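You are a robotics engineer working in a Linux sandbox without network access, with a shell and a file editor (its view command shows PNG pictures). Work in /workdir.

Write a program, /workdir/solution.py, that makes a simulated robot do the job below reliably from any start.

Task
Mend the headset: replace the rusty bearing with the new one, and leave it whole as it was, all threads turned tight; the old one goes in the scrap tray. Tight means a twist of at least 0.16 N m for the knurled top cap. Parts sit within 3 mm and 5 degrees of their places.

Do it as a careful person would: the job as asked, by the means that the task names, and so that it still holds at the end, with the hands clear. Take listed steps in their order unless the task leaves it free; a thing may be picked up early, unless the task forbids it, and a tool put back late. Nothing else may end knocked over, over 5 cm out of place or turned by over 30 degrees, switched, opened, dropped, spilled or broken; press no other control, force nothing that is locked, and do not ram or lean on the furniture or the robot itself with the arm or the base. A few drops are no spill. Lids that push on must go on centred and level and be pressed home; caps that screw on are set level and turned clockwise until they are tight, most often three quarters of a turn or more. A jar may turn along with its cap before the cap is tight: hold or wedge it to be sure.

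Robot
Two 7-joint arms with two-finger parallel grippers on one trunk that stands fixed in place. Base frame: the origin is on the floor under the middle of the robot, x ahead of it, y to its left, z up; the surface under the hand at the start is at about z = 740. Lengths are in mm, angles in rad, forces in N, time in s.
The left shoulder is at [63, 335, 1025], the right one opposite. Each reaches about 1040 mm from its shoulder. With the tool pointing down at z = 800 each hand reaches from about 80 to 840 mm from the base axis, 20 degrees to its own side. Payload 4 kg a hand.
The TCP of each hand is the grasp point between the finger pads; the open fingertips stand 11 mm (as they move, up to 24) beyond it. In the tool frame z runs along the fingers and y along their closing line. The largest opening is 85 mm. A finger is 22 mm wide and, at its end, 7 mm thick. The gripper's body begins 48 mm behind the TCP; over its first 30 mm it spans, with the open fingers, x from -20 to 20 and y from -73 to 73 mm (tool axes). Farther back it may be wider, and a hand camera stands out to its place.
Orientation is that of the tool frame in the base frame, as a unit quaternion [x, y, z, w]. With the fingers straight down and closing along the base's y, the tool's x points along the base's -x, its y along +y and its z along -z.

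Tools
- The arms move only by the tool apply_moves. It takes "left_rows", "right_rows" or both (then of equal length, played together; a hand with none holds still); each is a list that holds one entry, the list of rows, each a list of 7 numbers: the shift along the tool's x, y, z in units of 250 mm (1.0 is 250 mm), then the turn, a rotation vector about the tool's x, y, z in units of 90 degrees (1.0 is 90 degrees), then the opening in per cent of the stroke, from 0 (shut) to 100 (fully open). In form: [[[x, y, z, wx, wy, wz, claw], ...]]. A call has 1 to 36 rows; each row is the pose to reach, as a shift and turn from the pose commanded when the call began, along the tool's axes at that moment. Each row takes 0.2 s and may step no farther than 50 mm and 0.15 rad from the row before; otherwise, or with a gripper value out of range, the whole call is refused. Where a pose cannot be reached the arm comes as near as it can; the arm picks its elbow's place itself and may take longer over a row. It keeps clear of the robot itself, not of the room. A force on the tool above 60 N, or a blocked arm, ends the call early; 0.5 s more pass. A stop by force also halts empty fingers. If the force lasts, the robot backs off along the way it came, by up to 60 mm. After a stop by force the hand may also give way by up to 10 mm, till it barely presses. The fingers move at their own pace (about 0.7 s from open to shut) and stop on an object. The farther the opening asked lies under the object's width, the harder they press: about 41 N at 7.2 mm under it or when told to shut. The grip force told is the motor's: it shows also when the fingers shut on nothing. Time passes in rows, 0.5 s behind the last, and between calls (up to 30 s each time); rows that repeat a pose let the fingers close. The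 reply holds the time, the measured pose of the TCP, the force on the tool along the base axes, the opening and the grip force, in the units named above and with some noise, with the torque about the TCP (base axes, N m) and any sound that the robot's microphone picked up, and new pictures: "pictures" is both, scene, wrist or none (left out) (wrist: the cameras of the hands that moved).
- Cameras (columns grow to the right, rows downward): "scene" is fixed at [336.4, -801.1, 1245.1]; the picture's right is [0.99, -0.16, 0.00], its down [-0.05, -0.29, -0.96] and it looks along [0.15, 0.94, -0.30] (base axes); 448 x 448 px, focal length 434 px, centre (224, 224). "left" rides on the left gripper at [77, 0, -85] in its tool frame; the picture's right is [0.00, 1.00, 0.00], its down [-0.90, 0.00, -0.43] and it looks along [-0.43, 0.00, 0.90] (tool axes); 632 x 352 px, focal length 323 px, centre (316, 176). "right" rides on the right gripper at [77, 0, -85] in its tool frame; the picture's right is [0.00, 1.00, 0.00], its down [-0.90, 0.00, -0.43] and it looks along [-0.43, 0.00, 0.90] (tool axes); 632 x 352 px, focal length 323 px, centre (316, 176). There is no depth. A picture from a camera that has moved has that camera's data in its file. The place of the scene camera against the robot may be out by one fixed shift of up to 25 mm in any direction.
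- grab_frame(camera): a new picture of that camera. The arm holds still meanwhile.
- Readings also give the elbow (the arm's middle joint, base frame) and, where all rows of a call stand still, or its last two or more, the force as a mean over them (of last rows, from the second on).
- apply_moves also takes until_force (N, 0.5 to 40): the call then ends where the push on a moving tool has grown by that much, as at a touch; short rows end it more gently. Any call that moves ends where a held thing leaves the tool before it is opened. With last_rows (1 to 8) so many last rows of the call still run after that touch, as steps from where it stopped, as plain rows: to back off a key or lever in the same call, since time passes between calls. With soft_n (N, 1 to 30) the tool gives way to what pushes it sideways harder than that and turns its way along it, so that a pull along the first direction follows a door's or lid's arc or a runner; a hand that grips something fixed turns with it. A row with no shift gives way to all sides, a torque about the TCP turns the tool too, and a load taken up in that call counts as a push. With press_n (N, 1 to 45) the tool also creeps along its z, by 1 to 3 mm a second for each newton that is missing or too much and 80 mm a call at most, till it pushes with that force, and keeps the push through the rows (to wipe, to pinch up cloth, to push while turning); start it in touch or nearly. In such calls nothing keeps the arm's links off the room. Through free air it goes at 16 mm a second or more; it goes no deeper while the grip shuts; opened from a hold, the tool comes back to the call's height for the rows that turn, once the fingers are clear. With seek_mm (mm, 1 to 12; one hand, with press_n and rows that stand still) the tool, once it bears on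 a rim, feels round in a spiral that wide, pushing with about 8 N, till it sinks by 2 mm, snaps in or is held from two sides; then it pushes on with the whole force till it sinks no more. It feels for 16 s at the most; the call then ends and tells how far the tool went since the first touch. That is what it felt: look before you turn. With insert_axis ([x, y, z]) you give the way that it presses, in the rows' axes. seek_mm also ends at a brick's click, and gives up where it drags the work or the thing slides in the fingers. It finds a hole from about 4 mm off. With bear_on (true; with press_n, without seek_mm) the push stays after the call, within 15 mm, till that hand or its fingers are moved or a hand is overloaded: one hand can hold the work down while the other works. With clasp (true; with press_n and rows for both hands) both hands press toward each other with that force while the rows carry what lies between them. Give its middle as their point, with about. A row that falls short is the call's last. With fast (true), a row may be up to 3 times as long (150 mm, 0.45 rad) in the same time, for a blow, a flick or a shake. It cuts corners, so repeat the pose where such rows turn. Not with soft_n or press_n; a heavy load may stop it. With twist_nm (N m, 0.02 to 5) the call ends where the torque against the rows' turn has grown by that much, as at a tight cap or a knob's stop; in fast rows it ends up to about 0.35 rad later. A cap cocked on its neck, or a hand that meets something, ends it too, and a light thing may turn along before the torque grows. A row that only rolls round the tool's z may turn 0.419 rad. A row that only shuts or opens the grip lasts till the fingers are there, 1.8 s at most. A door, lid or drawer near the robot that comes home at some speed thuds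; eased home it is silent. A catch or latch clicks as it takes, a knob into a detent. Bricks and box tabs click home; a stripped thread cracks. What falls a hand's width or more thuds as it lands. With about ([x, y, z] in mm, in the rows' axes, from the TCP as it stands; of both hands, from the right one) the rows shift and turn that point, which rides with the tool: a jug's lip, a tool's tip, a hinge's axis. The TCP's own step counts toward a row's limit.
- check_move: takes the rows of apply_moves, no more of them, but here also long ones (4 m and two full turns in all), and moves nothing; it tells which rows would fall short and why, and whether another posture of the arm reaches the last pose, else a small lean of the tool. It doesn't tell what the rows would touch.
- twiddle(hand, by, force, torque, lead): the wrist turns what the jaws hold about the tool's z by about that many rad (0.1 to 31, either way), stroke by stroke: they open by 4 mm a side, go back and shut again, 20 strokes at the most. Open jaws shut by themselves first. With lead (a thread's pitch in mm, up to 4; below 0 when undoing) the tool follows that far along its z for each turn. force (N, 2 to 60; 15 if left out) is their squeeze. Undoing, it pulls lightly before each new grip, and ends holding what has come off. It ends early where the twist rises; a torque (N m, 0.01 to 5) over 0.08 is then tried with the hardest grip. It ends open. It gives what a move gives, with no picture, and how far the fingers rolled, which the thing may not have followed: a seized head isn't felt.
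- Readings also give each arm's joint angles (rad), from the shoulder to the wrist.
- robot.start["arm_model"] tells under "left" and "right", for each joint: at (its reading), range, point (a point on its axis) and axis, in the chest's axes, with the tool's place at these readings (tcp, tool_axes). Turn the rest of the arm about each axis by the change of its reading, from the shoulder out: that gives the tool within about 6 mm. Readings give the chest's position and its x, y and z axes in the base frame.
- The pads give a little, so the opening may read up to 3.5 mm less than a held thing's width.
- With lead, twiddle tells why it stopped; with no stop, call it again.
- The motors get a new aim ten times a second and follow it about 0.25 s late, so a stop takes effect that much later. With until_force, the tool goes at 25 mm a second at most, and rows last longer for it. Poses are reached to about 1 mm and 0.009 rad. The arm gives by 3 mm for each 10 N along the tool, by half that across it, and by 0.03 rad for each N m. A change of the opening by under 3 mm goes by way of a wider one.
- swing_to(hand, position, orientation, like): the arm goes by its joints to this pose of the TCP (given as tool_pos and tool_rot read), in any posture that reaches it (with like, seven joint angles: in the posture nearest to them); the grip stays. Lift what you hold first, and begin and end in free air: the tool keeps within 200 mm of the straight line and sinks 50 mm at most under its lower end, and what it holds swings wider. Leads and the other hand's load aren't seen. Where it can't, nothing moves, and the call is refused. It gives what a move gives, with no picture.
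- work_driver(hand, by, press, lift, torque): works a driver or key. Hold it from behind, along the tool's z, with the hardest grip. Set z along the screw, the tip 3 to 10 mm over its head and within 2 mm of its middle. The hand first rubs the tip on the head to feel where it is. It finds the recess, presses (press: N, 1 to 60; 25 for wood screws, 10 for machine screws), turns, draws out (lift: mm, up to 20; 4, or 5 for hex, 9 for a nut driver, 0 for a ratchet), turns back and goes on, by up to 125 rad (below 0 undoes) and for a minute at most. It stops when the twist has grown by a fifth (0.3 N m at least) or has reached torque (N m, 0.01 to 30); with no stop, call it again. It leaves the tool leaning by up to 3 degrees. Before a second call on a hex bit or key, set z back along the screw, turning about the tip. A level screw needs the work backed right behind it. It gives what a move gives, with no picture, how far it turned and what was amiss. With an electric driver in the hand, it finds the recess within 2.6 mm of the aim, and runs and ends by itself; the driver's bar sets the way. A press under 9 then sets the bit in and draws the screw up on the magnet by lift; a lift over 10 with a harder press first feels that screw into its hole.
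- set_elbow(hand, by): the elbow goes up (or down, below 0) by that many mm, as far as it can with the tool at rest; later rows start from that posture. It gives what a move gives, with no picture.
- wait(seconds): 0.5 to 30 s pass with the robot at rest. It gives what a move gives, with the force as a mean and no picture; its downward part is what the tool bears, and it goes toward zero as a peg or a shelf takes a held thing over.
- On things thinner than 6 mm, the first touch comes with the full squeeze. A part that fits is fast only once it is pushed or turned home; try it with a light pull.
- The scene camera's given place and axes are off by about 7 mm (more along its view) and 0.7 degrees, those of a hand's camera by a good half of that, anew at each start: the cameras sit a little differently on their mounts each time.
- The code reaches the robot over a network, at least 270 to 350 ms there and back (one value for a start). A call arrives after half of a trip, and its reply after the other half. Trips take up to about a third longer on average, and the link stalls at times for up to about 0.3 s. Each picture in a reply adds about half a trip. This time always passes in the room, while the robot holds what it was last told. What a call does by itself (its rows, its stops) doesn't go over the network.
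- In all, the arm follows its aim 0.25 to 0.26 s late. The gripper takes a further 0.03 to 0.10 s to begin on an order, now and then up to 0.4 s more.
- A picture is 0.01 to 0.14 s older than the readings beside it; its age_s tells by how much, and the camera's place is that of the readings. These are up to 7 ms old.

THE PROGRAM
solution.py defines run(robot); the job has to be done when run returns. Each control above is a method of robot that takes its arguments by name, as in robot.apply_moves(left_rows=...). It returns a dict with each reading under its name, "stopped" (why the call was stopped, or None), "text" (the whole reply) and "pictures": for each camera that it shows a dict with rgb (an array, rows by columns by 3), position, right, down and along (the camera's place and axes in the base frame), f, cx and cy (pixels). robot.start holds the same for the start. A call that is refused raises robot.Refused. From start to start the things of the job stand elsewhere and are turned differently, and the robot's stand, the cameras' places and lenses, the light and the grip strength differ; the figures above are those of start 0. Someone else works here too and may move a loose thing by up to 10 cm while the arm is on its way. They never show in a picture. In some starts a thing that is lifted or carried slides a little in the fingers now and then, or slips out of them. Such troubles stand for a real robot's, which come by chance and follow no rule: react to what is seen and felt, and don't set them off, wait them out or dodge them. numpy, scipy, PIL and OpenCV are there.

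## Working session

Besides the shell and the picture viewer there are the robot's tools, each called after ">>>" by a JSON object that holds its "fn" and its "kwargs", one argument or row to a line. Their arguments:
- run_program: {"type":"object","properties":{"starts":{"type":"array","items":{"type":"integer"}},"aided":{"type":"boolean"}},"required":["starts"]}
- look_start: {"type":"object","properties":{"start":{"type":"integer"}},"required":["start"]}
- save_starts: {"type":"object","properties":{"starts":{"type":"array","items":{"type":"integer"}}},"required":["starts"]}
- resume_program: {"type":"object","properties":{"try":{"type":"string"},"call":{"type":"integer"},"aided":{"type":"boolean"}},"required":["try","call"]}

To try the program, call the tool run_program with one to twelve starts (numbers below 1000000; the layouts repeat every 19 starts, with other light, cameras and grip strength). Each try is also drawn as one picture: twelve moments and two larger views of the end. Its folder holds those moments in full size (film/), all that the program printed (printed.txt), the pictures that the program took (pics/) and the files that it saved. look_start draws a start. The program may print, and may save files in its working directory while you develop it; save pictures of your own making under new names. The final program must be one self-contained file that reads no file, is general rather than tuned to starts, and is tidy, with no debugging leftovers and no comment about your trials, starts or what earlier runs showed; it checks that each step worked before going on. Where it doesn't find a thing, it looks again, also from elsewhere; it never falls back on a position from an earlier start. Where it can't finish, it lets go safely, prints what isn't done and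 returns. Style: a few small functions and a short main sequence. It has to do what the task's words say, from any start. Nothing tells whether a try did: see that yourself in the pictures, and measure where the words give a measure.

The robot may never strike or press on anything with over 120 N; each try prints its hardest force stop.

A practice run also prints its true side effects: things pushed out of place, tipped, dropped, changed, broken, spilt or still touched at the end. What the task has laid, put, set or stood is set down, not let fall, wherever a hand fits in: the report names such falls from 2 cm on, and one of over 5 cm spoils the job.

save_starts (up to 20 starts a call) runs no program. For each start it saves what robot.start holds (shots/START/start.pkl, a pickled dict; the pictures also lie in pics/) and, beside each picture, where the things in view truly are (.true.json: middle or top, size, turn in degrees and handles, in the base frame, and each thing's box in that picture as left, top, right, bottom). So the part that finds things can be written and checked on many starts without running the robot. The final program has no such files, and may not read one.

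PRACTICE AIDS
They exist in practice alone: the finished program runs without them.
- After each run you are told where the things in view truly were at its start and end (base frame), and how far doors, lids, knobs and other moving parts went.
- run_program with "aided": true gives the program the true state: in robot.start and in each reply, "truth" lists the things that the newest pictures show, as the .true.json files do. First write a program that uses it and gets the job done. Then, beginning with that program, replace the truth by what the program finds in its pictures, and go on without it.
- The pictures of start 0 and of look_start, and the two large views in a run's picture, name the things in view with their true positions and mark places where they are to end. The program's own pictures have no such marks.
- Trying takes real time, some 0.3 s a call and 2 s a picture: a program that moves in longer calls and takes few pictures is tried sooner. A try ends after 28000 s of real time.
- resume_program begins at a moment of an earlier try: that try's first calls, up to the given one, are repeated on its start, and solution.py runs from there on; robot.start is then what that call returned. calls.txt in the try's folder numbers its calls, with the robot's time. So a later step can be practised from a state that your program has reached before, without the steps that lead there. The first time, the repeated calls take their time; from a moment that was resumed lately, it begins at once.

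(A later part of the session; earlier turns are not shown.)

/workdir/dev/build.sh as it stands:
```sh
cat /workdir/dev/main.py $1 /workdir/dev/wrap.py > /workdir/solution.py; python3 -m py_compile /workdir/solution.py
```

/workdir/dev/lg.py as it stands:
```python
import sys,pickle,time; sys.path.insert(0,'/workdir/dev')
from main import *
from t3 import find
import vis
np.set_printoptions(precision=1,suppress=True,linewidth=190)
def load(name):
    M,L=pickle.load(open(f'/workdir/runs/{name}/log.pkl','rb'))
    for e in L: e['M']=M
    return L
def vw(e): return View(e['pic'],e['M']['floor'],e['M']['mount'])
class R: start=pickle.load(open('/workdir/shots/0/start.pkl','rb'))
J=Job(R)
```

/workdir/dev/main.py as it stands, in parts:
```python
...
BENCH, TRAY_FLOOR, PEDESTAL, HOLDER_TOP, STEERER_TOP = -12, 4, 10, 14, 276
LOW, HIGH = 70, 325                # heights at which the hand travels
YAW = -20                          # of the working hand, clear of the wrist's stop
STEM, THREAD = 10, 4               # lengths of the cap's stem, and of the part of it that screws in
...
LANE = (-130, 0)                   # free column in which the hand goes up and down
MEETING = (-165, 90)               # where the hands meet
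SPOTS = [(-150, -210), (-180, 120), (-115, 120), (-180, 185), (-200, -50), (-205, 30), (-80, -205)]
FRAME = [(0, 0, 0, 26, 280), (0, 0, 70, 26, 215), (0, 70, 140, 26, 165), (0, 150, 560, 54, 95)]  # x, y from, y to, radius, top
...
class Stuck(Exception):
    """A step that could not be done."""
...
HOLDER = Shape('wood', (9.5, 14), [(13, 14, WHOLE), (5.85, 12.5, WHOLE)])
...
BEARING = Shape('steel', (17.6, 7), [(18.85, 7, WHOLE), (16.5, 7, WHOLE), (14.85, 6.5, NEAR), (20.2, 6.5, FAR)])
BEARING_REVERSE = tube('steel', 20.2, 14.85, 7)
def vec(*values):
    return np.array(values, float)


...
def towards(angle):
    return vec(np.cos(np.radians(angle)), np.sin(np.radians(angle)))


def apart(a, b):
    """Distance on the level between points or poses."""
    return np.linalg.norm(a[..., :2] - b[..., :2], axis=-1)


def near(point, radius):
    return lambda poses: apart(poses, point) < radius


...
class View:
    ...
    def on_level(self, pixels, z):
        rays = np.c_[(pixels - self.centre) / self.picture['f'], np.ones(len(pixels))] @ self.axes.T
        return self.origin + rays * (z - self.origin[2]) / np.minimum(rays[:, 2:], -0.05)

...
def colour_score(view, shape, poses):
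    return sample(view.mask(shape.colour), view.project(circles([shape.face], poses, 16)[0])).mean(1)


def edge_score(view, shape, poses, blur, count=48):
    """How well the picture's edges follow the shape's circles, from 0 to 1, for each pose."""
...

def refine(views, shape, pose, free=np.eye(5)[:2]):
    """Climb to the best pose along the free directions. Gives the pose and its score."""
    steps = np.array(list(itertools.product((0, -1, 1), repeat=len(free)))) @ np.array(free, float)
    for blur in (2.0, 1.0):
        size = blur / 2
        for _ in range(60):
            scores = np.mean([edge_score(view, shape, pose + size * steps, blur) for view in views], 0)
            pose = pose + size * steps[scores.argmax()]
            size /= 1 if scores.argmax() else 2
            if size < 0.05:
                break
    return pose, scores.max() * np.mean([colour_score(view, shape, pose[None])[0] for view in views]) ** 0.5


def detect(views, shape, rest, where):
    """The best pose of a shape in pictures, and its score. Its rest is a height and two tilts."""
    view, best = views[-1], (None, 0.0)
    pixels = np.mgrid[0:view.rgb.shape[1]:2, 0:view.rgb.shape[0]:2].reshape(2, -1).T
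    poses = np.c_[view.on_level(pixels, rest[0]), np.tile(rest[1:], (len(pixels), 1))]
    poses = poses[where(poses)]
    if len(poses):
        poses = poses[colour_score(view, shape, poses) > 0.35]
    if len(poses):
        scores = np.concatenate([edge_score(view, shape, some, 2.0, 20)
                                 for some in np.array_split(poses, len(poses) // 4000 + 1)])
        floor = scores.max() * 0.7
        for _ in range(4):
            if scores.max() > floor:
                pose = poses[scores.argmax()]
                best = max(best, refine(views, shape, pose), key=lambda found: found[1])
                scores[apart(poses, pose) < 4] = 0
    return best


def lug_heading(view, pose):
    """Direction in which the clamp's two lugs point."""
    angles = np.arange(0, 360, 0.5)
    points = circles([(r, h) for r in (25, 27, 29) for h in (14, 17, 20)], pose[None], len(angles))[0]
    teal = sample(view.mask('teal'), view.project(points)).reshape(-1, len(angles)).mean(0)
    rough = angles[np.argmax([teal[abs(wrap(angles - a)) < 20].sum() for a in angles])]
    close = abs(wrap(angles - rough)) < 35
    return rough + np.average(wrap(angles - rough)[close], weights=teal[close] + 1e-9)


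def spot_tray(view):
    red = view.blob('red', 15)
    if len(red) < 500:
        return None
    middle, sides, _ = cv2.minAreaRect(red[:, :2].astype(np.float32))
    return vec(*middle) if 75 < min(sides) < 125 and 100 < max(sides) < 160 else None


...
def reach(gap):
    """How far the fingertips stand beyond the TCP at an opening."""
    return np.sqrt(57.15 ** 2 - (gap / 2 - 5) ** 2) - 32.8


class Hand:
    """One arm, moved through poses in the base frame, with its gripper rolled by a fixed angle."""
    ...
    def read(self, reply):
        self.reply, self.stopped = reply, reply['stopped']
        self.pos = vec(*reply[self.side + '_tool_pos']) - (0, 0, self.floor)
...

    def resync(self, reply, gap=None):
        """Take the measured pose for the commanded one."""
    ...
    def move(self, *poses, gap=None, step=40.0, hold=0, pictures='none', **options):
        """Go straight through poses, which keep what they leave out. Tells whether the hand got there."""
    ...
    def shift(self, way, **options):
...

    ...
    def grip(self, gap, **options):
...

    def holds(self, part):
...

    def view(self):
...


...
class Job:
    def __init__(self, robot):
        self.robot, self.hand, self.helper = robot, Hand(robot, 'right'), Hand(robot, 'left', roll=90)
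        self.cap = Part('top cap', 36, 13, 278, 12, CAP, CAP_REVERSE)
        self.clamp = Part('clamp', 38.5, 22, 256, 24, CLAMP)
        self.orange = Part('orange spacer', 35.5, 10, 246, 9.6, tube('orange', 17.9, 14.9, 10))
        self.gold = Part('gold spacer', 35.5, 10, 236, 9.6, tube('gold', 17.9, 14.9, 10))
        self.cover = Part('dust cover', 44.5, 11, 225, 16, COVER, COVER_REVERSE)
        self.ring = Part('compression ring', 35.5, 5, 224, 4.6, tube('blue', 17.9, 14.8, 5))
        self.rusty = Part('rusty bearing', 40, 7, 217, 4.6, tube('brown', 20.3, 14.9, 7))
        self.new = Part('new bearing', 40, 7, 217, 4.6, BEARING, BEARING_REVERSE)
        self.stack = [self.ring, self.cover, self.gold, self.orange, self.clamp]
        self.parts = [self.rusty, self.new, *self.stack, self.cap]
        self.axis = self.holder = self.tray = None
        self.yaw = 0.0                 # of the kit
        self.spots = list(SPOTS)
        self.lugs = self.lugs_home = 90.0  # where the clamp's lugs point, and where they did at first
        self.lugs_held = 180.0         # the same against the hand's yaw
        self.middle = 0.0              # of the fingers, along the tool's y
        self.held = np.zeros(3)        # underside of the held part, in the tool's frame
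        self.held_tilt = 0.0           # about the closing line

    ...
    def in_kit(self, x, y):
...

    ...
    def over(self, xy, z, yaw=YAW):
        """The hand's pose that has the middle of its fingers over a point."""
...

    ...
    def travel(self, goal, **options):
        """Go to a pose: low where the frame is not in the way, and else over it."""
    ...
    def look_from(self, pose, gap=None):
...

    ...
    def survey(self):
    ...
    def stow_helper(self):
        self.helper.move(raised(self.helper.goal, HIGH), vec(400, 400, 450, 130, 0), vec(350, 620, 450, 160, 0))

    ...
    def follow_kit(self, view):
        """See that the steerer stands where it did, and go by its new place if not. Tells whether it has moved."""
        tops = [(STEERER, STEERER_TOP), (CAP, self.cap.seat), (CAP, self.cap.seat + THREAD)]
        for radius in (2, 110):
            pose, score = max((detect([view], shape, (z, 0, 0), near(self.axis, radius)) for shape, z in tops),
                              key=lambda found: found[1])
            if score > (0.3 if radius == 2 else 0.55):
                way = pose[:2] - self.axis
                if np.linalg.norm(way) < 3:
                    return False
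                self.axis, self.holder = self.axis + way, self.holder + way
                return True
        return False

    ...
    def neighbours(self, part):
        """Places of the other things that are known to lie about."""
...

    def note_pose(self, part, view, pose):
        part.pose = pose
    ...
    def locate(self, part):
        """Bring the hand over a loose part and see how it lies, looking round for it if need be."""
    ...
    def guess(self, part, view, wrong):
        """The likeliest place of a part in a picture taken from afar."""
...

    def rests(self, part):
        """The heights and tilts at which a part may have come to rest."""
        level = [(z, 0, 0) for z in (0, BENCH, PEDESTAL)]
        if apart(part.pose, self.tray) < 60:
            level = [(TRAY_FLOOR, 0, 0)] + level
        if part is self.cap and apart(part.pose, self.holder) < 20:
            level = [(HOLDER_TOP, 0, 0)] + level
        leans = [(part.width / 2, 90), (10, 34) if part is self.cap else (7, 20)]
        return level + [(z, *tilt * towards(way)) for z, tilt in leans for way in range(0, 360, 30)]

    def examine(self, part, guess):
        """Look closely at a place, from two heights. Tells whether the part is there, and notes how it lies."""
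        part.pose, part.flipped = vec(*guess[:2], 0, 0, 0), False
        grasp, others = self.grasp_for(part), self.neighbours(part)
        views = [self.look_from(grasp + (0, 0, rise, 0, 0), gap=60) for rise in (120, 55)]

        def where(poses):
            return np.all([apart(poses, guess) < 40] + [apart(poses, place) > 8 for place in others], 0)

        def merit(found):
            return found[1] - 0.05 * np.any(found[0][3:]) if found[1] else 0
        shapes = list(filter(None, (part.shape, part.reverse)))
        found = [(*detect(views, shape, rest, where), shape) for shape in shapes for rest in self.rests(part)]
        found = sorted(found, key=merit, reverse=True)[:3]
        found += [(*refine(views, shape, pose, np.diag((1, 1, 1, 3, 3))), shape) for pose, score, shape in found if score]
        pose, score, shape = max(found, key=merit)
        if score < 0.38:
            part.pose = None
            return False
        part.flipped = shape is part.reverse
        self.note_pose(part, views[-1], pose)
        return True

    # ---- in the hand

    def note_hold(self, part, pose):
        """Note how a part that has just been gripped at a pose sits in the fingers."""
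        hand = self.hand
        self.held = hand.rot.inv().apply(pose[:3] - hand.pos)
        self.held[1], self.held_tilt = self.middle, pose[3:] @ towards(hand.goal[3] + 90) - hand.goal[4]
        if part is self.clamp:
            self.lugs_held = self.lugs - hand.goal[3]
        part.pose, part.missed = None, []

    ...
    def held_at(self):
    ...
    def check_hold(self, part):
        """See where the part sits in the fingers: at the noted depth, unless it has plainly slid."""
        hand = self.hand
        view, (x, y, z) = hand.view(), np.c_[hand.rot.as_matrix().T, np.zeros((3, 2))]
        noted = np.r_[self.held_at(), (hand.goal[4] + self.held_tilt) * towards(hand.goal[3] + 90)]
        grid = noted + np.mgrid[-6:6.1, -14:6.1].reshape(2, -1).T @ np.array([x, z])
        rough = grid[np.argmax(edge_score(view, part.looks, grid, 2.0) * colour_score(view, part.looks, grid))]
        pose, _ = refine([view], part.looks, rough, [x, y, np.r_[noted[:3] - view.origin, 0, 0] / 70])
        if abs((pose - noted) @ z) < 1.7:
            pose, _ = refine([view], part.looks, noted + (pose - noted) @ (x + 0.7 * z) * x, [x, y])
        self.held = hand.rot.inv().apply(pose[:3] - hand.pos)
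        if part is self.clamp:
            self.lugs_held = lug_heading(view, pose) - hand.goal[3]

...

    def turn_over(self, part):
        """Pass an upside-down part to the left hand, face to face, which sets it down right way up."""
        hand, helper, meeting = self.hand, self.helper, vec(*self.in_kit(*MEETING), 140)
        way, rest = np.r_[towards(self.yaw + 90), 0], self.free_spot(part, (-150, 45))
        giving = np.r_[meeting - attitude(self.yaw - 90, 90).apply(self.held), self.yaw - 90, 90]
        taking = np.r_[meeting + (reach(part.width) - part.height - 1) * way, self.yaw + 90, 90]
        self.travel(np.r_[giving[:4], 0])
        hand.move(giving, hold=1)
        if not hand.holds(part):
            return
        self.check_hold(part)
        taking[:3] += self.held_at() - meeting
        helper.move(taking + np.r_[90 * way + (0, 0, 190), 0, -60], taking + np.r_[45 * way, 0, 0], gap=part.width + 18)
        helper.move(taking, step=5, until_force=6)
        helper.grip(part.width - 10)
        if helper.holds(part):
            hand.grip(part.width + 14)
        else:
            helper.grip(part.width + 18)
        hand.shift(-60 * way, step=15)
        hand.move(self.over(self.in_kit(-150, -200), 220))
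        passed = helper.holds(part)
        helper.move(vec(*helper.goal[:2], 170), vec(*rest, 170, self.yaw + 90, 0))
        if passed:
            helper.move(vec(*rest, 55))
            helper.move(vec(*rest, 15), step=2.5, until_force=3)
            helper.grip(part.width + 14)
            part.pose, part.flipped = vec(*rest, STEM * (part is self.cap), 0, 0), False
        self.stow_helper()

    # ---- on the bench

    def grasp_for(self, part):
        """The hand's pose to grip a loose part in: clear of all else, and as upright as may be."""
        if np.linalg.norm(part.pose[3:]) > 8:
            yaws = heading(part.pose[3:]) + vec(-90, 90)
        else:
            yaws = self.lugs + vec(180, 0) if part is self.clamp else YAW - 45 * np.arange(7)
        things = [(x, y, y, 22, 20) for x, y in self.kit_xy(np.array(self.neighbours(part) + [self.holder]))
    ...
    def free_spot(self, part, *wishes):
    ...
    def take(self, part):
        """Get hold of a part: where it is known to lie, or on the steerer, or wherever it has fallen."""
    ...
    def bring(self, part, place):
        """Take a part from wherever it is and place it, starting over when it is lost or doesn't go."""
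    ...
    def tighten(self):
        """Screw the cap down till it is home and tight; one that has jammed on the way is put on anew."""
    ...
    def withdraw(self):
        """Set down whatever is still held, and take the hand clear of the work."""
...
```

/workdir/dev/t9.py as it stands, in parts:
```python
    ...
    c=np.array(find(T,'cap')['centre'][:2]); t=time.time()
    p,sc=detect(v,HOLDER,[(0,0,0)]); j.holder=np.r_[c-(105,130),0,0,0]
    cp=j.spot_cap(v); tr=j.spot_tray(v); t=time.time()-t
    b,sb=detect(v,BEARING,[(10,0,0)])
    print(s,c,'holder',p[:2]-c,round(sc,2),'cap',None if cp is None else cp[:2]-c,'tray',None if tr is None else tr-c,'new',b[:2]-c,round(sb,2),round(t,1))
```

>>> {"fn": "run_program", "kwargs": {
  "starts": [5,10,15],
  "aided": true
}}

```text
start 5: the program ran to its end; ended at 70 s after 19 calls; force stops 0; side effects: none; picture: runs/018_start5/film.png
truly, at the start (base frame, mm): new bearing middle [466.0, -270.0, 765.0], turned -90.0 degrees; black dust cover middle [651.0, -139.0, 982.0], turned -90.0 degrees; gold steerer spacer middle [651.0, -139.0, 993.0], turned -90.0 degrees; orange steerer spacer middle [651.0, -139.0, 1003.0], turned -90.0 degrees; teal collar clamp middle [651.0, -133.0, 1019.0], turned -90.0 degrees; knurled top cap middle [651.0, -139.0, 1031.0], turned -90.0 degrees; rusty bearing middle [651.0, -139.0, 972.0], turned -90.0 degrees; scrap tray top [481.0, 200.0, 756.0], turned 90.0 degrees; scrap tray middle [481.0, 200.0, 764.0], turned -90.0 degrees; purple scooter frame middle [651.0, 163.0, 890.0], turned -90.0 degrees
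truly, at the end (base frame, mm): new bearing middle [466.0, -270.0, 765.0], turned -90.0 degrees; black dust cover middle [651.0, -139.0, 982.0], turned -90.0 degrees; scrap tray top [481.0, 200.0, 756.0], turned 90.0 degrees; grease pot middle [726.0, -505.0, 762.0], turned -100.0 degrees; threadlock dropper middle [826.0, -510.0, 779.0], turned 90.0 degrees
Lhome 1 [-0.4, 0.3, 0.6, 1.1, -0.2, 1.8, 2.9] 1429 | R1 1 [-0.5, 1.3, -0.6, 1.8, -1.1, 1.0, 2.8] 1148 | L2 1 [-0.7, 2.0, -1.5, 1.8, 0.5, 0.5, 3.1] 874 | R3 1 [-0.3, 0.4, -0.4, 1.6, 0.2, 1.1, 2.7] 1413 | L4 1 [0.5, 1.1, -0.7, 1.1, 0.7, 1.2, 2.0] 1224 | Lhome 1 [-1.1, 0.3, -0.5, 1.0, 0.1, 1.8, 2.6] 1426 | R1 1 [-0.7, 1.5, -1.0, 1.8, -0.8, 0.8, 2.6] 1066 | L2 1 [-0.7, 2.0, -1.5, 1.8, 0.5, 0.5, 3.1] 873 | R3 1 [-0.5, 0.5, -0.7, 1.6, 0.3, 1.2, 2.5] 1400 | L4 1 [0.5, 1.1, -0.7, 1.1, 0.7, 1.2, 2.0] 1225 | Lhome 1 [-1.1, 0.3, -0.5, 1.1, 0.1, 1.8, 2.6] 1429 | t 69.7 retries:

start 10: the program ran to its end; ended at 64 s after 19 calls; force stops 0; side effects: none; picture: runs/018_start10/film.png
truly, at the start (base frame, mm): new bearing middle [316.0, -120.0, 765.0], turned -90.0 degrees; black dust cover middle [501.0, 10.0, 982.0], turned -90.0 degrees; gold steerer spacer middle [501.0, 10.0, 993.0], turned -90.0 degrees; orange steerer spacer middle [501.0, 10.0, 1003.0], turned -90.0 degrees; teal collar clamp middle [501.0, 17.0, 1019.0], turned -90.0 degrees; knurled top cap middle [501.0, 10.0, 1031.0], turned -90.0 degrees; rusty bearing middle [501.0, 10.0, 972.0], turned -90.0 degrees; scrap tray top [331.0, 350.0, 756.0], turned 90.0 degrees; purple scooter frame middle [501.0, 313.0, 890.0], turned -90.0 degrees
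truly, at the end (base frame, mm): new bearing middle [316.0, -120.0, 765.0], turned -90.0 degrees; black dust cover middle [501.0, 10.0, 982.0], turned -90.0 degrees; gold steerer spacer middle [501.0, 10.0, 993.0], turned -90.0 degrees; orange steerer spacer middle [501.0, 10.0, 1003.0], turned -90.0 degrees; teal collar clamp middle [501.0, 17.0, 1019.0], turned -90.0 degrees; knurled top cap middle [501.0, 10.0, 1031.0], turned -90.0 degrees; rusty bearing middle [501.0, 10.0, 972.0], turned -90.0 degrees; scrap tray top [331.0, 350.0, 756.0], turned 90.0 degrees; grease pot middle [576.0, -355.0, 762.0], turned -100.0 degrees; threadlock dropper middle [676.0, -360.0, 779.0], turned 90.0 degrees
Lhome 1 [-0.2, 0.3, 0.9, 1.1, -0.2, 1.8, 2.9] 1423 | R1 1 [-0.5, 2.0, -1.3, 2.3, -0.1, -0.2, 2.2] 845 | L2 1 [1.7, -2.0, 1.8, 2.3, 0.5, 0.7, 3.1] 868 | R3 1 [-0.5, 0.3, -1.2, 2.0, 0.3, 1.1, 2.0] 1426 | L4 0 [3.1, -1.2, 1.7, 2.0, 1.3, 1.3, 1.3] 1185 | Lhome 1 [1.6, -0.6, 1.6, 1.1, 0.6, 2.0, 2.2] 1381 | R1 1 [-0.5, 1.8, -1.1, 2.2, 1.1, -0.4, 0.9] 947 | L2 1 [1.7, -2.0, 1.8, 2.3, 0.6, 0.7, 3.0] 847 | R3 1 [-0.5, 0.9, -1.9, 2.0, 0.9, 1.6, 1.2] 1280 | L4 0 [3.1, -1.2, 1.6, 2.0, 1.2, 1.4, 1.3] 1177 | Lhome 1 [1.6, -0.6, 1.6, 1.1, 0.6, 2.0, 2.2] 1382 | t 63.8 retries:

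start 15: the program ran to its end; ended at 72 s after 19 calls; force stops 0; side effects: none; picture: runs/018_start15/film.png
truly, at the start (base frame, mm): new bearing middle [366.0, -320.0, 765.0], turned -90.0 degrees; black dust cover middle [551.0, -189.0, 982.0], turned -90.0 degrees; gold steerer spacer middle [551.0, -189.0, 993.0], turned -90.0 degrees; orange steerer spacer middle [551.0, -189.0, 1003.0], turned -90.0 degrees; teal collar clamp middle [551.0, -183.0, 1019.0], turned -90.0 degrees; knurled top cap middle [551.0, -189.0, 1031.0], turned -90.0 degrees; rusty bearing middle [551.0, -189.0, 972.0], turned -90.0 degrees; scrap tray top [381.0, 150.0, 756.0], turned 90.0 degrees; purple scooter frame middle [551.0, 113.0, 890.0], turned -90.0 degrees; headset kit board middle [466.0, -20.0, 800.0], turned -90.0 degrees; scrap tray middle [381.0, 150.0, 764.0], turned -90.0 degrees
truly, at the end (base frame, mm): new bearing middle [366.0, -320.0, 765.0], turned -90.0 degrees; black dust cover middle [551.0, -189.0, 982.0], turned -90.0 degrees; gold steerer spacer middle [551.0, -189.0, 993.0], turned -90.0 degrees; orange steerer spacer middle [551.0, -189.0, 1003.0], turned -90.0 degrees; teal collar clamp middle [551.0, -183.0, 1019.0], turned -90.0 degrees; knurled top cap middle [551.0, -189.0, 1031.0], turned -90.0 degrees; rusty bearing middle [551.0, -189.0, 972.0], turned -90.0 degrees; scrap tray top [381.0, 150.0, 756.0], turned 90.0 degrees; grease pot middle [626.0, -555.0, 762.0], turned -100.0 degrees; threadlock dropper middle [726.0, -560.0, 779.0], turned 90.0 degrees
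Lhome 1 [-0.5, 0.3, 0.5, 1.1, -0.1, 1.8, 2.8] 1432 | R1 1 [-1.1, 1.9, -1.3, 2.1, 0.2, 0.5, 1.8] 912 | L2 1 [-0.7, 1.9, -1.3, 2.1, 0.5, 0.1, 3.1] 884 | R3 1 [-1.1, 0.8, -1.7, 1.9, 0.8, 1.4, 2.0] 1319 | L4 1 [0.7, 0.9, -0.4, 1.3, 0.4, 1.0, 1.9] 1276 | Lhome 1 [-0.6, 0.3, 0.2, 1.1, -0.1, 1.8, 2.8] 1431 | R1 1 [-1.2, 2.0, -1.4, 2.1, 0.6, 0.6, 1.4] 849 | L2 1 [-0.7, 1.9, -1.3, 2.1, 0.5, 0.1, 3.1] 882 | R3 1 [-1.0, 1.0, -1.9, 1.9, 1.0, 1.7, 1.8] 1244 | L4 1 [0.7, 0.9, -0.4, 1.3, 0.4, 1.0, 1.9] 1273 | Lhome 1 [-0.7, 0.2, 0.1, 1.1, -0.0, 1.8, 2.7] 1427 | t 71.9 retries:
```

```bash
cd /workdir && python3 - <<'EOF'
p='dev/main.py'; s=open(p).read()
s=s.replace("vec(400, 400, 450, 130, 0), vec(350, 620, 450, 160, 0))","vec(450, 380, 450, 0, 0), vec(400, 600, 450, 30, 0))")
s=s.replace("Hand(robot, 'left', roll=90)","Hand(robot, 'left', roll=-90)")
open(p,'w').write(s)
EOF
cat > dev/pb.py <<'EOF'


def run(robot):
    job = Job(robot); hand, helper = job.hand, job.helper
    def show(h, tag, ok):
        r = h.reply
        print(tag, int(ok), np.round(r[h.side + '_joint angles'], 1).tolist(), round(r[h.side + '_elbow'][2]), end=' | ')
    job.axis = vec(*[t for t in robot.start['truth'] if 'top cap' in t['name']][0]['centre'][:2]); job.stow_helper(); show(helper, 'Lhome', 1)
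    m = vec(job.axis[0] - 160, 0, 210)
    for rep in range(2):
        hand.move(job.over(job.in_kit(*LANE), HIGH)); hand.move(job.over(job.in_kit(*LANE), 100))
        job.travel(np.r_[m - (0, 20, 0), -90, 0])
        show(hand, 'R1', hand.move(np.r_[m - (0, 20, 0), -90, 90]))
        show(helper, 'L2', helper.move(np.r_[m + (0, 130, 150), 90, 30], np.r_[m + (0, 60, 0), 90, 90]))
        hand.shift((0, -60, 0))
        show(hand, 'R3', hand.move(job.over(job.in_kit(-150, -200), 220)))
        hand.resync(robot.set_elbow(hand='right', by=300)); show(hand, 'R4', 1)
        rest = job.in_kit(-170, 45)
        show(helper, 'L4', helper.move(vec(*rest, 200, 90, 0), vec(*rest, 40)))
        job.stow_helper(); show(helper, 'Lhome', apart(helper.pos, vec(400, 600)) < 5)
        helper.resync(robot.set_elbow(hand='left', by=300)); show(helper, 'L5', 1)
EOF
sh dev/build.sh dev/pb.py
```

```text
(no output)
```

>>> {"fn": "run_program", "kwargs": {
  "starts": [10,15],
  "aided": true
}}

```text
start 10: the program ran to its end; ended at 78 s after 23 calls; force stops 0; side effects: none; picture: runs/019_start10/film.png
truly, at the start (base frame, mm): new bearing middle [316.0, -120.0, 765.0], turned -90.0 degrees; black dust cover middle [501.0, 10.0, 982.0], turned -90.0 degrees; gold steerer spacer middle [501.0, 10.0, 993.0], turned -90.0 degrees; orange steerer spacer middle [501.0, 10.0, 1003.0], turned -90.0 degrees; teal collar clamp middle [501.0, 17.0, 1019.0], turned -90.0 degrees; knurled top cap middle [501.0, 10.0, 1031.0], turned -90.0 degrees; rusty bearing middle [501.0, 10.0, 972.0], turned -90.0 degrees; scrap tray top [331.0, 350.0, 756.0], turned 90.0 degrees; purple scooter frame middle [501.0, 313.0, 890.0], turned -90.0 degrees
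truly, at the end (base frame, mm): new bearing middle [316.0, -120.0, 765.0], turned -90.0 degrees; black dust cover middle [501.0, 10.0, 982.0], turned -90.0 degrees; gold steerer spacer middle [501.0, 10.0, 993.0], turned -90.0 degrees; orange steerer spacer middle [501.0, 10.0, 1003.0], turned -90.0 degrees; teal collar clamp middle [501.0, 17.0, 1019.0], turned -90.0 degrees; knurled top cap middle [501.0, 10.0, 1031.0], turned -90.0 degrees; rusty bearing middle [501.0, 10.0, 972.0], turned -90.0 degrees; scrap tray top [331.0, 350.0, 756.0], turned 90.0 degrees; grease pot middle [576.0, -355.0, 762.0], turned -100.0 degrees; threadlock dropper middle [676.0, -360.0, 779.0], turned 90.0 degrees
Lhome 1 [-0.0, 0.5, 1.3, 1.0, -0.5, 2.0, 2.1] 1396 | R1 1 [-0.8, 1.7, -1.4, 2.4, 0.0, 0.0, 1.8] 960 | L2 1 [0.2, 1.0, 0.5, 2.4, -1.4, 2.0, 1.8] 1248 | R3 1 [-0.6, 0.5, -1.5, 2.0, 0.6, 1.2, 1.7] 1396 | R4 1 [-0.2, 0.2, -0.7, 2.0, 0.1, 1.0, 2.2] 1442 | L4 1 [1.4, 0.7, 0.9, 2.1, -0.8, 0.7, 0.0] 1336 | Lhome 1 [-0.3, 0.3, 0.7, 1.0, -0.2, 1.9, 1.9] 1422 | L5 1 [-0.5, 0.3, 0.3, 1.0, -0.1, 1.9, 1.8] 1427 | R1 1 [-0.8, 1.8, -1.4, 2.4, -0.3, 0.0, 2.1] 954 | L2 1 [-0.4, 1.0, -0.3, 2.4, -1.4, 1.3, 1.7] 1261 | R3 1 [-0.5, 0.4, -1.3, 2.0, 0.4, 1.1, 1.9] 1418 | R4 1 [-0.3, 0.2, -0.9, 2.0, 0.2, 1.1, 2.1] 1438 | L4 1 [0.9, 0.6, 0.2, 2.1, -0.2, 0.5, -0.6] 1373 | Lhome 1 [-0.7, 0.3, -0.1, 1.0, 0.0, 1.8, 1.7] 1424 | L5 1 [-0.7, 0.3, -0.1, 1.0, 0.0, 1.8, 1.7] 1424 | t 77.9 retries:

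start 15: the program ran to its end; ended at 79 s after 23 calls; force stops 0; side effects: none; picture: runs/019_start15/film.png
truly, at the start (base frame, mm): new bearing middle [366.0, -320.0, 765.0], turned -90.0 degrees; black dust cover middle [551.0, -189.0, 982.0], turned -90.0 degrees; gold steerer spacer middle [551.0, -189.0, 993.0], turned -90.0 degrees; orange steerer spacer middle [551.0, -189.0, 1003.0], turned -90.0 degrees; teal collar clamp middle [551.0, -183.0, 1019.0], turned -90.0 degrees; knurled top cap middle [551.0, -189.0, 1031.0], turned -90.0 degrees; rusty bearing middle [551.0, -189.0, 972.0], turned -90.0 degrees; scrap tray top [381.0, 150.0, 756.0], turned 90.0 degrees; purple scooter frame middle [551.0, 113.0, 890.0], turned -90.0 degrees; headset kit board middle [466.0, -20.0, 800.0], turned -90.0 degrees; scrap tray middle [381.0, 150.0, 764.0], turned -90.0 degrees
truly, at the end (base frame, mm): new bearing middle [366.0, -320.0, 765.0], turned -90.0 degrees; black dust cover middle [551.0, -189.0, 982.0], turned -90.0 degrees; gold steerer spacer middle [551.0, -189.0, 993.0], turned -90.0 degrees; orange steerer spacer middle [551.0, -189.0, 1003.0], turned -90.0 degrees; teal collar clamp middle [551.0, -183.0, 1019.0], turned -90.0 degrees; knurled top cap middle [551.0, -189.0, 1031.0], turned -90.0 degrees; rusty bearing middle [551.0, -189.0, 972.0], turned -90.0 degrees; scrap tray top [381.0, 150.0, 756.0], turned 90.0 degrees; grease pot middle [626.0, -555.0, 762.0], turned -100.0 degrees; threadlock dropper middle [726.0, -560.0, 779.0], turned 90.0 degrees
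Lhome 1 [-0.4, 0.3, 0.5, 1.0, -0.2, 1.9, 1.8] 1422 | R1 1 [-0.8, 1.8, -1.4, 2.2, 0.2, 0.2, 1.6] 953 | L2 1 [-0.3, 0.9, -0.2, 2.2, -1.4, 1.4, 1.6] 1270 | R3 1 [-1.1, 0.8, -1.7, 1.9, 0.8, 1.5, 2.0] 1311 | R4 1 [-0.7, 0.2, -0.6, 1.9, 0.2, 1.1, 2.8] 1435 | L4 1 [1.2, 0.9, 0.5, 1.4, -0.5, 1.0, -0.7] 1279 | Lhome 1 [-0.6, 0.3, 0.1, 1.0, -0.0, 1.9, 1.7] 1423 | L5 1 [-0.6, 0.3, 0.1, 1.0, -0.0, 1.9, 1.7] 1423 | R1 1 [-0.8, 1.7, -1.4, 2.2, -0.4, 0.2, 2.2] 990 | L2 1 [-0.5, 1.0, -0.4, 2.2, -1.4, 1.2, 1.5] 1247 | R3 1 [-1.1, 0.5, -1.3, 1.9, 0.5, 1.2, 2.4] 1397 | R4 1 [-0.7, 0.2, -0.6, 1.9, 0.2, 1.1, 2.8] 1436 | L4 1 [1.1, 0.9, 0.3, 1.4, -0.3, 0.9, -0.8] 1290 | Lhome 1 [-0.7, 0.3, -0.0, 1.0, 0.0, 1.9, 1.7] 1425 | L5 1 [-0.7, 0.3, -0.0, 1.0, 0.0, 1.9, 1.7] 1425 | t 78.8 retries:
```

```bash
cd /workdir && python3 - <<'EOF'
p='dev/main.py'; s=open(p).read()
def rep(a,b):
    global s
    assert s.count(a)==1,(s.count(a),a)
    s=s.replace(a,b)
def between(a,b,new):
    global s
    i=s.index(a); j=s.index(b,i); s=s[:i]+new+s[j:]
rep("vec(450, 380, 450, 0, 0), vec(400, 600, 450, 30, 0))","vec(430, 590, 450, 20, 0))")
rep("MEETING = (-165, 90)               # where the hands meet\n","")
between("def refine(","def lug_heading(",'''def refine(views, shape, pose, free):
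    """Climb to the best pose along the free directions. Gives the pose and its score."""
    steps, size = np.array(list(itertools.product((0, -1, 1), repeat=len(free)))) @ np.array(free, float), 0.5
    for _ in range(60):
        scores = np.mean([edge_score(view, shape, pose + size * steps, 1.0) for view in views], 0)
        pose = pose + size * steps[scores.argmax()]
        size /= 1 if scores.argmax() else 2
        if size < 0.05:
            break
    return pose, scores.max() * np.mean([colour_score(view, shape, pose[None])[0] for view in views]) ** 0.5


def best_fit(views, shape, poses, free=np.eye(5)[:2]):
    """The best pose that can be climbed to from any of many, and its score."""
    colour = colour_score(views[-1], shape, poses) if len(poses) else np.zeros(0)
    poses, weight = poses[colour > 0.3], colour[colour > 0.3] ** 0.5
    if not len(poses):
        return None, 0.0
    for seen, blur, count, keep in ((views[-1:], 2.0, 14, 400), (views, 1.0, 36, 4)):
        scores = sum(np.concatenate([edge_score(view, shape, some, blur, count)
                                     for some in np.array_split(poses, len(poses) // 2000 + 1)]) for view in seen)
        best = np.argsort(-scores * weight)[:keep]
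        poses, weight = poses[best], weight[best]
    return max((refine(views, shape, pose, free) for pose in poses), key=score_of)


def detect(views, shape, rest, where):
    """The best pose of a shape within a region, and its score. Its rest is a height and two tilts."""
    rows, columns = views[-1].rgb.shape[:2]
    places = views[-1].on_level(np.mgrid[0:columns:2, 0:rows:2].reshape(2, -1).T, rest[0])
    places = places[where(places)]
    return best_fit(views, shape, np.c_[places, np.tile(rest[1:], (len(places), 1))])


def score_of(found):
    return found[1]


''')
s=s.replace("""for shape, z in tops),
                              key=lambda found: found[1])""","""for shape, z in tops),
                              key=score_of)""").replace("key=lambda found: found[1]","key=score_of")
between("    def rests(self","    # ---- in the hand",'''    def rests(self, part):
        """The heights and tilts at which a part may have come to rest: the level ones, and the others."""
        heights = [0, BENCH, PEDESTAL] + [TRAY_FLOOR] * int(apart(part.pose, self.tray) < 60)
        heights += [HOLDER_TOP] * int(part is self.cap and apart(part.pose, self.holder) < 20)
        leans = [(part.width / 2, 90), (10, 34) if part is self.cap else (7, 20)]
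        return [(z, 0, 0) for z in heights], [(z, *tilt * towards(way)) for z, tilt in leans for way in range(0, 360, 30)]

    def examine(self, part, guess):
        """Look closely at a place, from two heights. Tells whether the part is there, and notes how it lies."""
        part.pose, part.flipped = vec(*guess[:2], 0, 0, 0), False
        grasp, others = self.grasp_for(part), self.neighbours(part)
        views = [self.look_from(grasp + (0, 0, rise, 0, 0), gap=60) for rise in (120, 55)]
        level, leaning = self.rests(part)

        def where(poses):
            return np.all([apart(poses, guess) < 30] + [apart(poses, place) > 8 for place in others], 0)

        def fits(shapes, rests):
            return sorted(((*detect(views, shape, rest, where), shape) for shape in shapes if shape for rest in rests),
                          key=score_of)
        pose, score, shape = fits((part.shape, part.reverse), level)[-1]
        if score < 0.58:
            for rough, _, looks in [(pose, score, shape)] + fits([part.shape], leaning)[-2:]:
                if rough is not None:
                    free, better = refine(views, looks, rough, np.diag((1, 1, 1, 3, 3)))
                    if better - 0.06 > score:
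                        pose, score, shape = free, better - 0.06, looks
        if score < 0.36:
            part.pose = None
            return False
        part.flipped = shape is part.reverse
        self.note_pose(part, views[-1], pose)
        return True

''')
between("        grid = noted + np.mgrid","        self.held = hand.rot.inv().apply(pose[:3] - hand.pos)\n        if part is self.clamp:\n            self.lugs_held = lug_heading",'''        grid = noted + np.mgrid[-6:6:0.8, -0.8:0.9:0.8, -14:6:1.0].reshape(3, -1).T @ np.array([x, y, z])
        pose, score = best_fit([view], part.looks, grid, [x, y, np.r_[noted[:3] - view.origin, 0, 0] / 70])
        if score < 0.3:
            return
        if abs((pose - noted) @ z) < 1.7:
            pose, _ = refine([view], part.looks, pose + (pose - noted) @ z * (0.7 * x - z), [x, y])
''')
between("    def turn_over(self","    # ---- on the bench",'''    def turn_over(self, part):
        """Pass an upside-down part to the left hand, face to face, which sets it down right way up."""
        hand, helper, rest = self.hand, self.helper, self.free_spot(part, (-170, 45))
        self.travel(vec(self.axis[0] - 160, -20, 210, -90, 0))
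        if hand.move(vec(*hand.goal[:4], 90), hold=1, pictures='wrist') and hand.holds(part):
            self.check_hold(part)
            taking = vec(*self.held_at() + (0, reach(part.width) - part.height - 1, 0), 90, 90)
            helper.move(taking + (0, 110, 150, 0, -60), taking + (0, 40, 0, 0, 0), gap=part.width + 18)
            helper.move(taking, step=5, until_force=6)
            helper.grip(part.width - 10)
            (hand if helper.holds(part) else helper).grip(part.width + 18)
            hand.shift((0, -60, 0), step=15)
        hand.move(self.over(self.in_kit(-150, -200), 220))
        hand.resync(self.robot.set_elbow(hand='right', by=300), hand.gap)
        if helper.holds(part):
            helper.move(vec(*rest, 200, 90, 0), vec(*rest, 55))
            helper.move(vec(*rest, 15), step=2.5, until_force=3)
            if helper.holds(part):
                part.pose = vec(*rest, STEM * (part is self.cap), 0, 0)
            helper.grip(part.width + 14)
            part.flipped = False
        self.stow_helper()

''')
open(p,'w').write(s)
EOF
cat > dev/a.py <<'EOF'
from lg import *
L=load('016_start4')
for i in (12,15):
    t=time.time(); print(detect([vw(L[i])],BEARING,(10,0,0),near(vec(414.7,-169.8),6)),time.time()-t)
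vs=[vw(L[11]),vw(L[12])]
for sh in (BEARING,BEARING_REVERSE):
  for z in (0,10,-12):
    t=time.time(); print(z,detect(vs,sh,(z,0,0),near(vec(418,-175),30)),round(time.time()-t,2))
t=time.time(); print(detect([vw(L[10])],BEARING,(0,0,0),near(vec(418,-40),330)),round(time.time()-t,2))
EOF
python3 dev/a.py; python3 - <<'EOF'
import re
s=open('/workdir/dev/t9.py').read()
s=s.replace("detect(v,HOLDER,[(0,0,0)])","detect([v],HOLDER,(0,0,0),near(v.origin,700))").replace("j.spot_tray","spot_tray").replace("    b,sb=detect(v,BEARING,[(10,0,0)])\n","").replace(",'new',b[:2]-c,round(sb,2)","").replace("round(t,1))","round(t,1),end=' | ')")
open('/workdir/dev/t9.py','w').write(s)
EOF
python3 dev/t9.py
```

```text
(array([ 414.8, -170. ,   10. ,    0. ,    0. ]), np.float64(0.6560118800099339)) 0.19763994216918945
(array([ 414.6, -169.6,   10. ,    0. ,    0. ]), np.float64(0.6692680179524529)) 0.1788485050201416
0 (array([ 418. , -171.5,    0. ,    0. ,    0. ]), np.float64(0.5858672414371013)) 0.34
10 (array([ 414.7, -169.8,   10. ,    0. ,    0. ]), np.float64(0.6388817399692457)) 0.28
-12 (array([ 421.9, -171. ,  -12. ,    0. ,    0. ]), np.float64(0.5286027225924746)) 0.26
0 (array([ 419.7, -171.1,    0. ,    0. ,    0. ]), np.float64(0.5910098208345091)) 0.27
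10 (array([ 414.9, -170.1,   10. ,    0. ,    0. ]), np.float64(0.5499614963774826)) 0.3
-12 (array([ 422.6, -171.2,  -12. ,    0. ,    0. ]), np.float64(0.5274436088512353)) 0.27
(array([ 418.4, -174.7,    0. ,    0. ,    0. ]), np.float64(0.4897683836889641)) 1.68
0 [601. -90.] holder [-106.7 -125.8] 0.74 cap None tray [-168.3  341.3] 0.7 | 1 [ 551. -139.] holder [-105.6 -129.7] 0.74 cap [-5.4 -1.1] tray [-168.   336.7] 0.7 | 2 [551. -89.] holder [-109.7 -134.1] 0.76 cap [-9.2 -5. ] tray [-174.1  334.5] 0.7 | 3 [651. -89.] holder [-102.  -135.2] 0.71 cap None tray [-166.4  336.5] 0.5 | 4 [601. -40.] holder [-115.6 -127.8] 0.76 cap None tray [-181.5  344.8] 0.7 | 5 [ 651. -139.] holder [-102.8 -130.6] 0.74 cap None tray [-167.1  339.4] 0.5 | 6 [501. -40.] holder [-109.6 -141.1] 0.74 cap [-10.6 -11.6] tray [-171.   321.8] 0.6 | 7 [651. -90.] holder [-100. -130.] 0.76 cap None tray [-169.1  338. ] 0.5 | 8 [501. -40.] holder [-108.2 -132. ] 0.77 cap [-6.  -3.8] tray [-172.5  336.5] 0.6 | 9 [501. -40.] holder [-100.  -137.5] 0.76 cap [14.3 -0.4] tray [-165.3  346.5] 0.7 | 10 [501.  10.] holder [-106.3 -132.2] 0.76 cap [3.3 0.9] tray [-171.   337.4] 0.7 | 11 [501. -40.] holder [ -98.3 -121.8] 0.77 cap [4.4 8.4] tray [-163.8  340.5] 0.6 | 12 [651. -90.] holder [-103.7 -128.6] 0.73 cap None tray [-165.6  341.8] 0.4 | 13 [601. -90.] holder [-102.9 -132.3] 0.74 cap [ 0.8 -1.4] tray [-168.6  338.8] 0.4 | 14 [601. -40.] holder [-105.4 -128.6] 0.75 cap None tray [-166.1  339.9] 0.5 | 15 [ 551. -189.] holder [-108.4 -126.1] 0.76 cap [-2.4  3. ] tray [-170.9  338.5] 0.6 | 16 [501.  10.] holder [-104.3 -129.1] 0.77 cap None tray None 0.5 | 17 [651. -90.] holder [-106.6 -133.8] 0.74 cap None tray [-171.8  331. ] 0.5 | 18 [601. -89.] holder [-110.3 -128.2] 0.74 cap None tray [-173.6  341.4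] 0.6 | 
```

```bash
cd /workdir && cat > dev/pa.py <<'EOF'


def get(job, part):
    for _ in range(5):
        if job.take(part): return
    raise Stuck('get')

def drop(job, part, x, y, z, yaw=YAW, lean=0):
    get(job, part)
    job.travel(np.r_[job.in_kit(x, y), z, yaw, 0]); job.hand.move(np.r_[job.hand.goal[:4], lean])
    job.hand.grip(part.width + 20); job.hand.move(hold=5)
    job.hand.move(np.r_[job.hand.goal[:4], 0])
    job.locate(part)

def flip(job, part):
    get(job, part); job.turn_over(part)
    job.examine(part, part.pose)
    part.flipped = True

def run(robot):
    job = Job(robot); job.survey(); new, cap = job.new, job.cap
    park = lambda p: job.bring(p, job.park)
    flip(job, new); park(new)
    drop(job, new, -45, -25, 325); park(new)
    park(cap); flip(job, cap); park(cap)
    drop(job, cap, -130, 0, 325, lean=10); park(cap)
    drop(job, job.clamp, -130, 0, 325, lean=15); park(job.clamp)
    drop(job, job.orange, -10, -45, 325); park(job.orange)
    park(job.gold); park(job.cover); flip(job, job.cover); park(job.cover)
    drop(job, job.ring, 40, -20, 325); park(job.ring)
    drop(job, job.rusty, -130, 20, 325, lean=20); job.bring(job.rusty, job.scrap)
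    for part in [job.new] + job.stack + [job.cap]: job.bring(part, job.put_on)
    job.tighten(); job.withdraw()
EOF
sh dev/build.sh dev/pa.py
```

```text
(no output)
```

>>> {"fn": "run_program", "kwargs": {
  "starts": [4,6],
  "aided": true
}}

```text
start 4: the program ran to its end; ended at 869 s after 275 calls; force stops 0; side effects: none; picture: runs/020_start4/film.png
truly, at the start (base frame, mm): new bearing middle [416.0, -170.0, 765.0], turned -90.0 degrees; black dust cover middle [601.0, -40.0, 982.0], turned -90.0 degrees; gold steerer spacer middle [601.0, -40.0, 993.0], turned -90.0 degrees; orange steerer spacer middle [601.0, -40.0, 1003.0], turned -90.0 degrees; teal collar clamp middle [601.0, -33.0, 1019.0], turned -90.0 degrees; knurled top cap middle [601.0, -40.0, 1031.0], turned -90.0 degrees; rusty bearing middle [601.0, -40.0, 972.0], turned -90.0 degrees; scrap tray top [431.0, 300.0, 756.0], turned 90.0 degrees; purple scooter frame middle [601.0, 263.0, 890.0], turned -90.0 degrees
truly, at the end (base frame, mm): new bearing middle [555.0, -57.0, 762.0], turned -66.0 degrees; black dust cover middle [602.0, -40.0, 982.0], turned -81.0 degrees; gold steerer spacer middle [602.0, -40.0, 993.0], turned -81.0 degrees; orange steerer spacer middle [602.0, -40.0, 1003.0], turned -81.0 degrees; teal collar clamp middle [602.0, -34.0, 1019.0], turned -97.0 degrees; knurled top cap middle [602.0, -40.0, 1031.0], turned -90.0 degrees; rusty bearing middle [601.0, -39.0, 972.0], turned -90.0 degrees; scrap tray top [431.0, 300.0, 756.0], turned 90.0 degrees; purple scooter frame middle [602.0, 263.0, 890.0], turned -90.0 degrees; headset kit board middle [516.0, 130.0, 800.0], turned -90.0 degrees
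Traceback (most recent call last):
  File "solution.py", line 1011, in run
    try: _run(spy)
         ~~~~^^^^^
  File "solution.py", line 935, in run
    drop(job, new, -45, -25, 325); park(new)
                                   ~~~~^^^^^
  File "solution.py", line 933, in <lambda>
    park = lambda p: job.bring(p, job.park)
                     ~~~~~~~~~^^^^^^^^^^^^^
  File "solution.py", line 991, in g
    try: r = f(*a, **k)
             ~^^^^^^^^^
  File "solution.py", line 859, in bring
    raise Stuck(f'the {part.name} could not be put in its place')
<run_path>.Stuck: the new bearing could not be put in its place

t 868.8 retries: examine(new bearing)=True turn_over(new bearing)=None examine(new bearing)=True turn_over(new bearing)=None examine(new bearing)=True pick_up(new bearing)@233 pick_up(new bearing)@254 pick_up(new bearing)@274 examine(new bearing)=True pick_up(new bearing)@313 examine(new bearing)=False examine(new bearing)=False examine(new bearing)=False examine(new bearing)=True pick_up(new bearing)@425 examine(new bearing)=False examine(new bearing)=True pick_up(new bearing)@464 examine(new bearing)=False examine(new bearing)=True pick_up(new bearing)@503 examine(new bearing)=False examine(new bearing)=True pick_up(new bearing)@544 examine(new bearing)=False examine(new bearing)=True pick_up(new bearing)@587 examine(new bearing)=False examine(new bearing)=True pick_up(new bearing)@631 examine(new bearing)=False examine(new bearing)=True pick_up(new bearing)@676 examine(new bearing)=False examine(new bearing)=True pick_up(new bearing)@712 examine(new bearing)=False examine(new bearing)=True pick_up(new bearing)@752 examine(new bearing)=False examine(new bearing)=True pick_up(new bearing)@792 examine(new bearing)=False examine(new bearing)=True pick_up(new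 bearing)@832 examine(new bearing)=False examine(new bearing)=True pick_up(new bearing)@869

start 6: the program ran to its end; ended at 963 s after 274 calls; force stops 0; side effects: none; picture: runs/020_start6/film.png
truly, at the start (base frame, mm): new bearing middle [316.0, -170.0, 765.0], turned -90.0 degrees; black dust cover middle [501.0, -40.0, 982.0], turned -90.0 degrees; gold steerer spacer middle [501.0, -40.0, 993.0], turned -90.0 degrees; orange steerer spacer middle [501.0, -40.0, 1003.0], turned -90.0 degrees; teal collar clamp middle [501.0, -33.0, 1019.0], turned -90.0 degrees; knurled top cap middle [501.0, -40.0, 1031.0], turned -90.0 degrees; rusty bearing middle [501.0, -40.0, 972.0], turned -90.0 degrees; scrap tray top [331.0, 300.0, 756.0], turned 90.0 degrees; purple scooter frame middle [501.0, 263.0, 890.0], turned -90.0 degrees; scrap tray middle [331.0, 300.0, 764.0], turned -90.0 degrees; headset kit board middle [416.0, 130.0, 800.0], turned -90.0 degrees
truly, at the end (base frame, mm): new bearing middle [356.0, -220.0, 755.0], turned -87.0 degrees; black dust cover middle [501.0, -40.0, 982.0], turned -86.0 degrees; gold steerer spacer middle [501.0, -40.0, 993.0], turned -86.0 degrees; orange steerer spacer middle [501.0, -40.0, 1003.0], turned -86.0 degrees; teal collar clamp middle [358.0, -92.0, 770.0], turned -8.0 degrees; knurled top cap middle [396.0, -170.0, 766.0], turned -165.0 degrees; rusty bearing middle [501.0, -40.0, 972.0], turned -89.0 degrees; scrap tray top [331.0, 300.0, 756.0], turned 90.0 degrees; purple scooter frame middle [501.0, 263.0, 890.0], turned -90.0 degrees; headset kit board middle [416.0, 130.0, 800.0], turned -90.0 degrees; scrap tray middle [331.0, 300.0, 764.0], turned -90.0 degrees
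Traceback (most recent call last):
  File "solution.py", line 1011, in run
    try: _run(spy)
         ~~~~^^^^^
  File "solution.py", line 938, in run
    drop(job, job.clamp, -130, 0, 325, lean=15); park(job.clamp)
    ~~~~^^^^^^^^^^^^^^^^^^^^^^^^^^^^^^^^^^^^^^^
  File "solution.py", line 924, in drop
    job.locate(part)
    ~~~~~~~~~~^^^^^^
  File "solution.py", line 991, in g
    try: r = f(*a, **k)
             ~^^^^^^^^^
  File "solution.py", line 558, in locate
    raise Stuck(f'the {part.name} is not to be seen')
<run_path>.Stuck: the clamp is not to be seen

t 962.9 retries: examine(new bearing)=True turn_over(new bearing)=None examine(new bearing)=True turn_over(new bearing)=None examine(new bearing)=True pick_up(new bearing)@217 examine(new bearing)=False examine(new bearing)=True examine(new bearing)=True pick_up(new bearing)@346 examine(new bearing)=True pick_up(new bearing)@378 examine(new bearing)=False examine(new bearing)=True pick_up(new bearing)@440 pick_up(new bearing)@482 examine(new bearing)=True turn_over(top cap)=None examine(top cap)=True examine(top cap)=True examine(top cap)=True examine(clamp)=False examine(clamp)=False examine(clamp)=False
```

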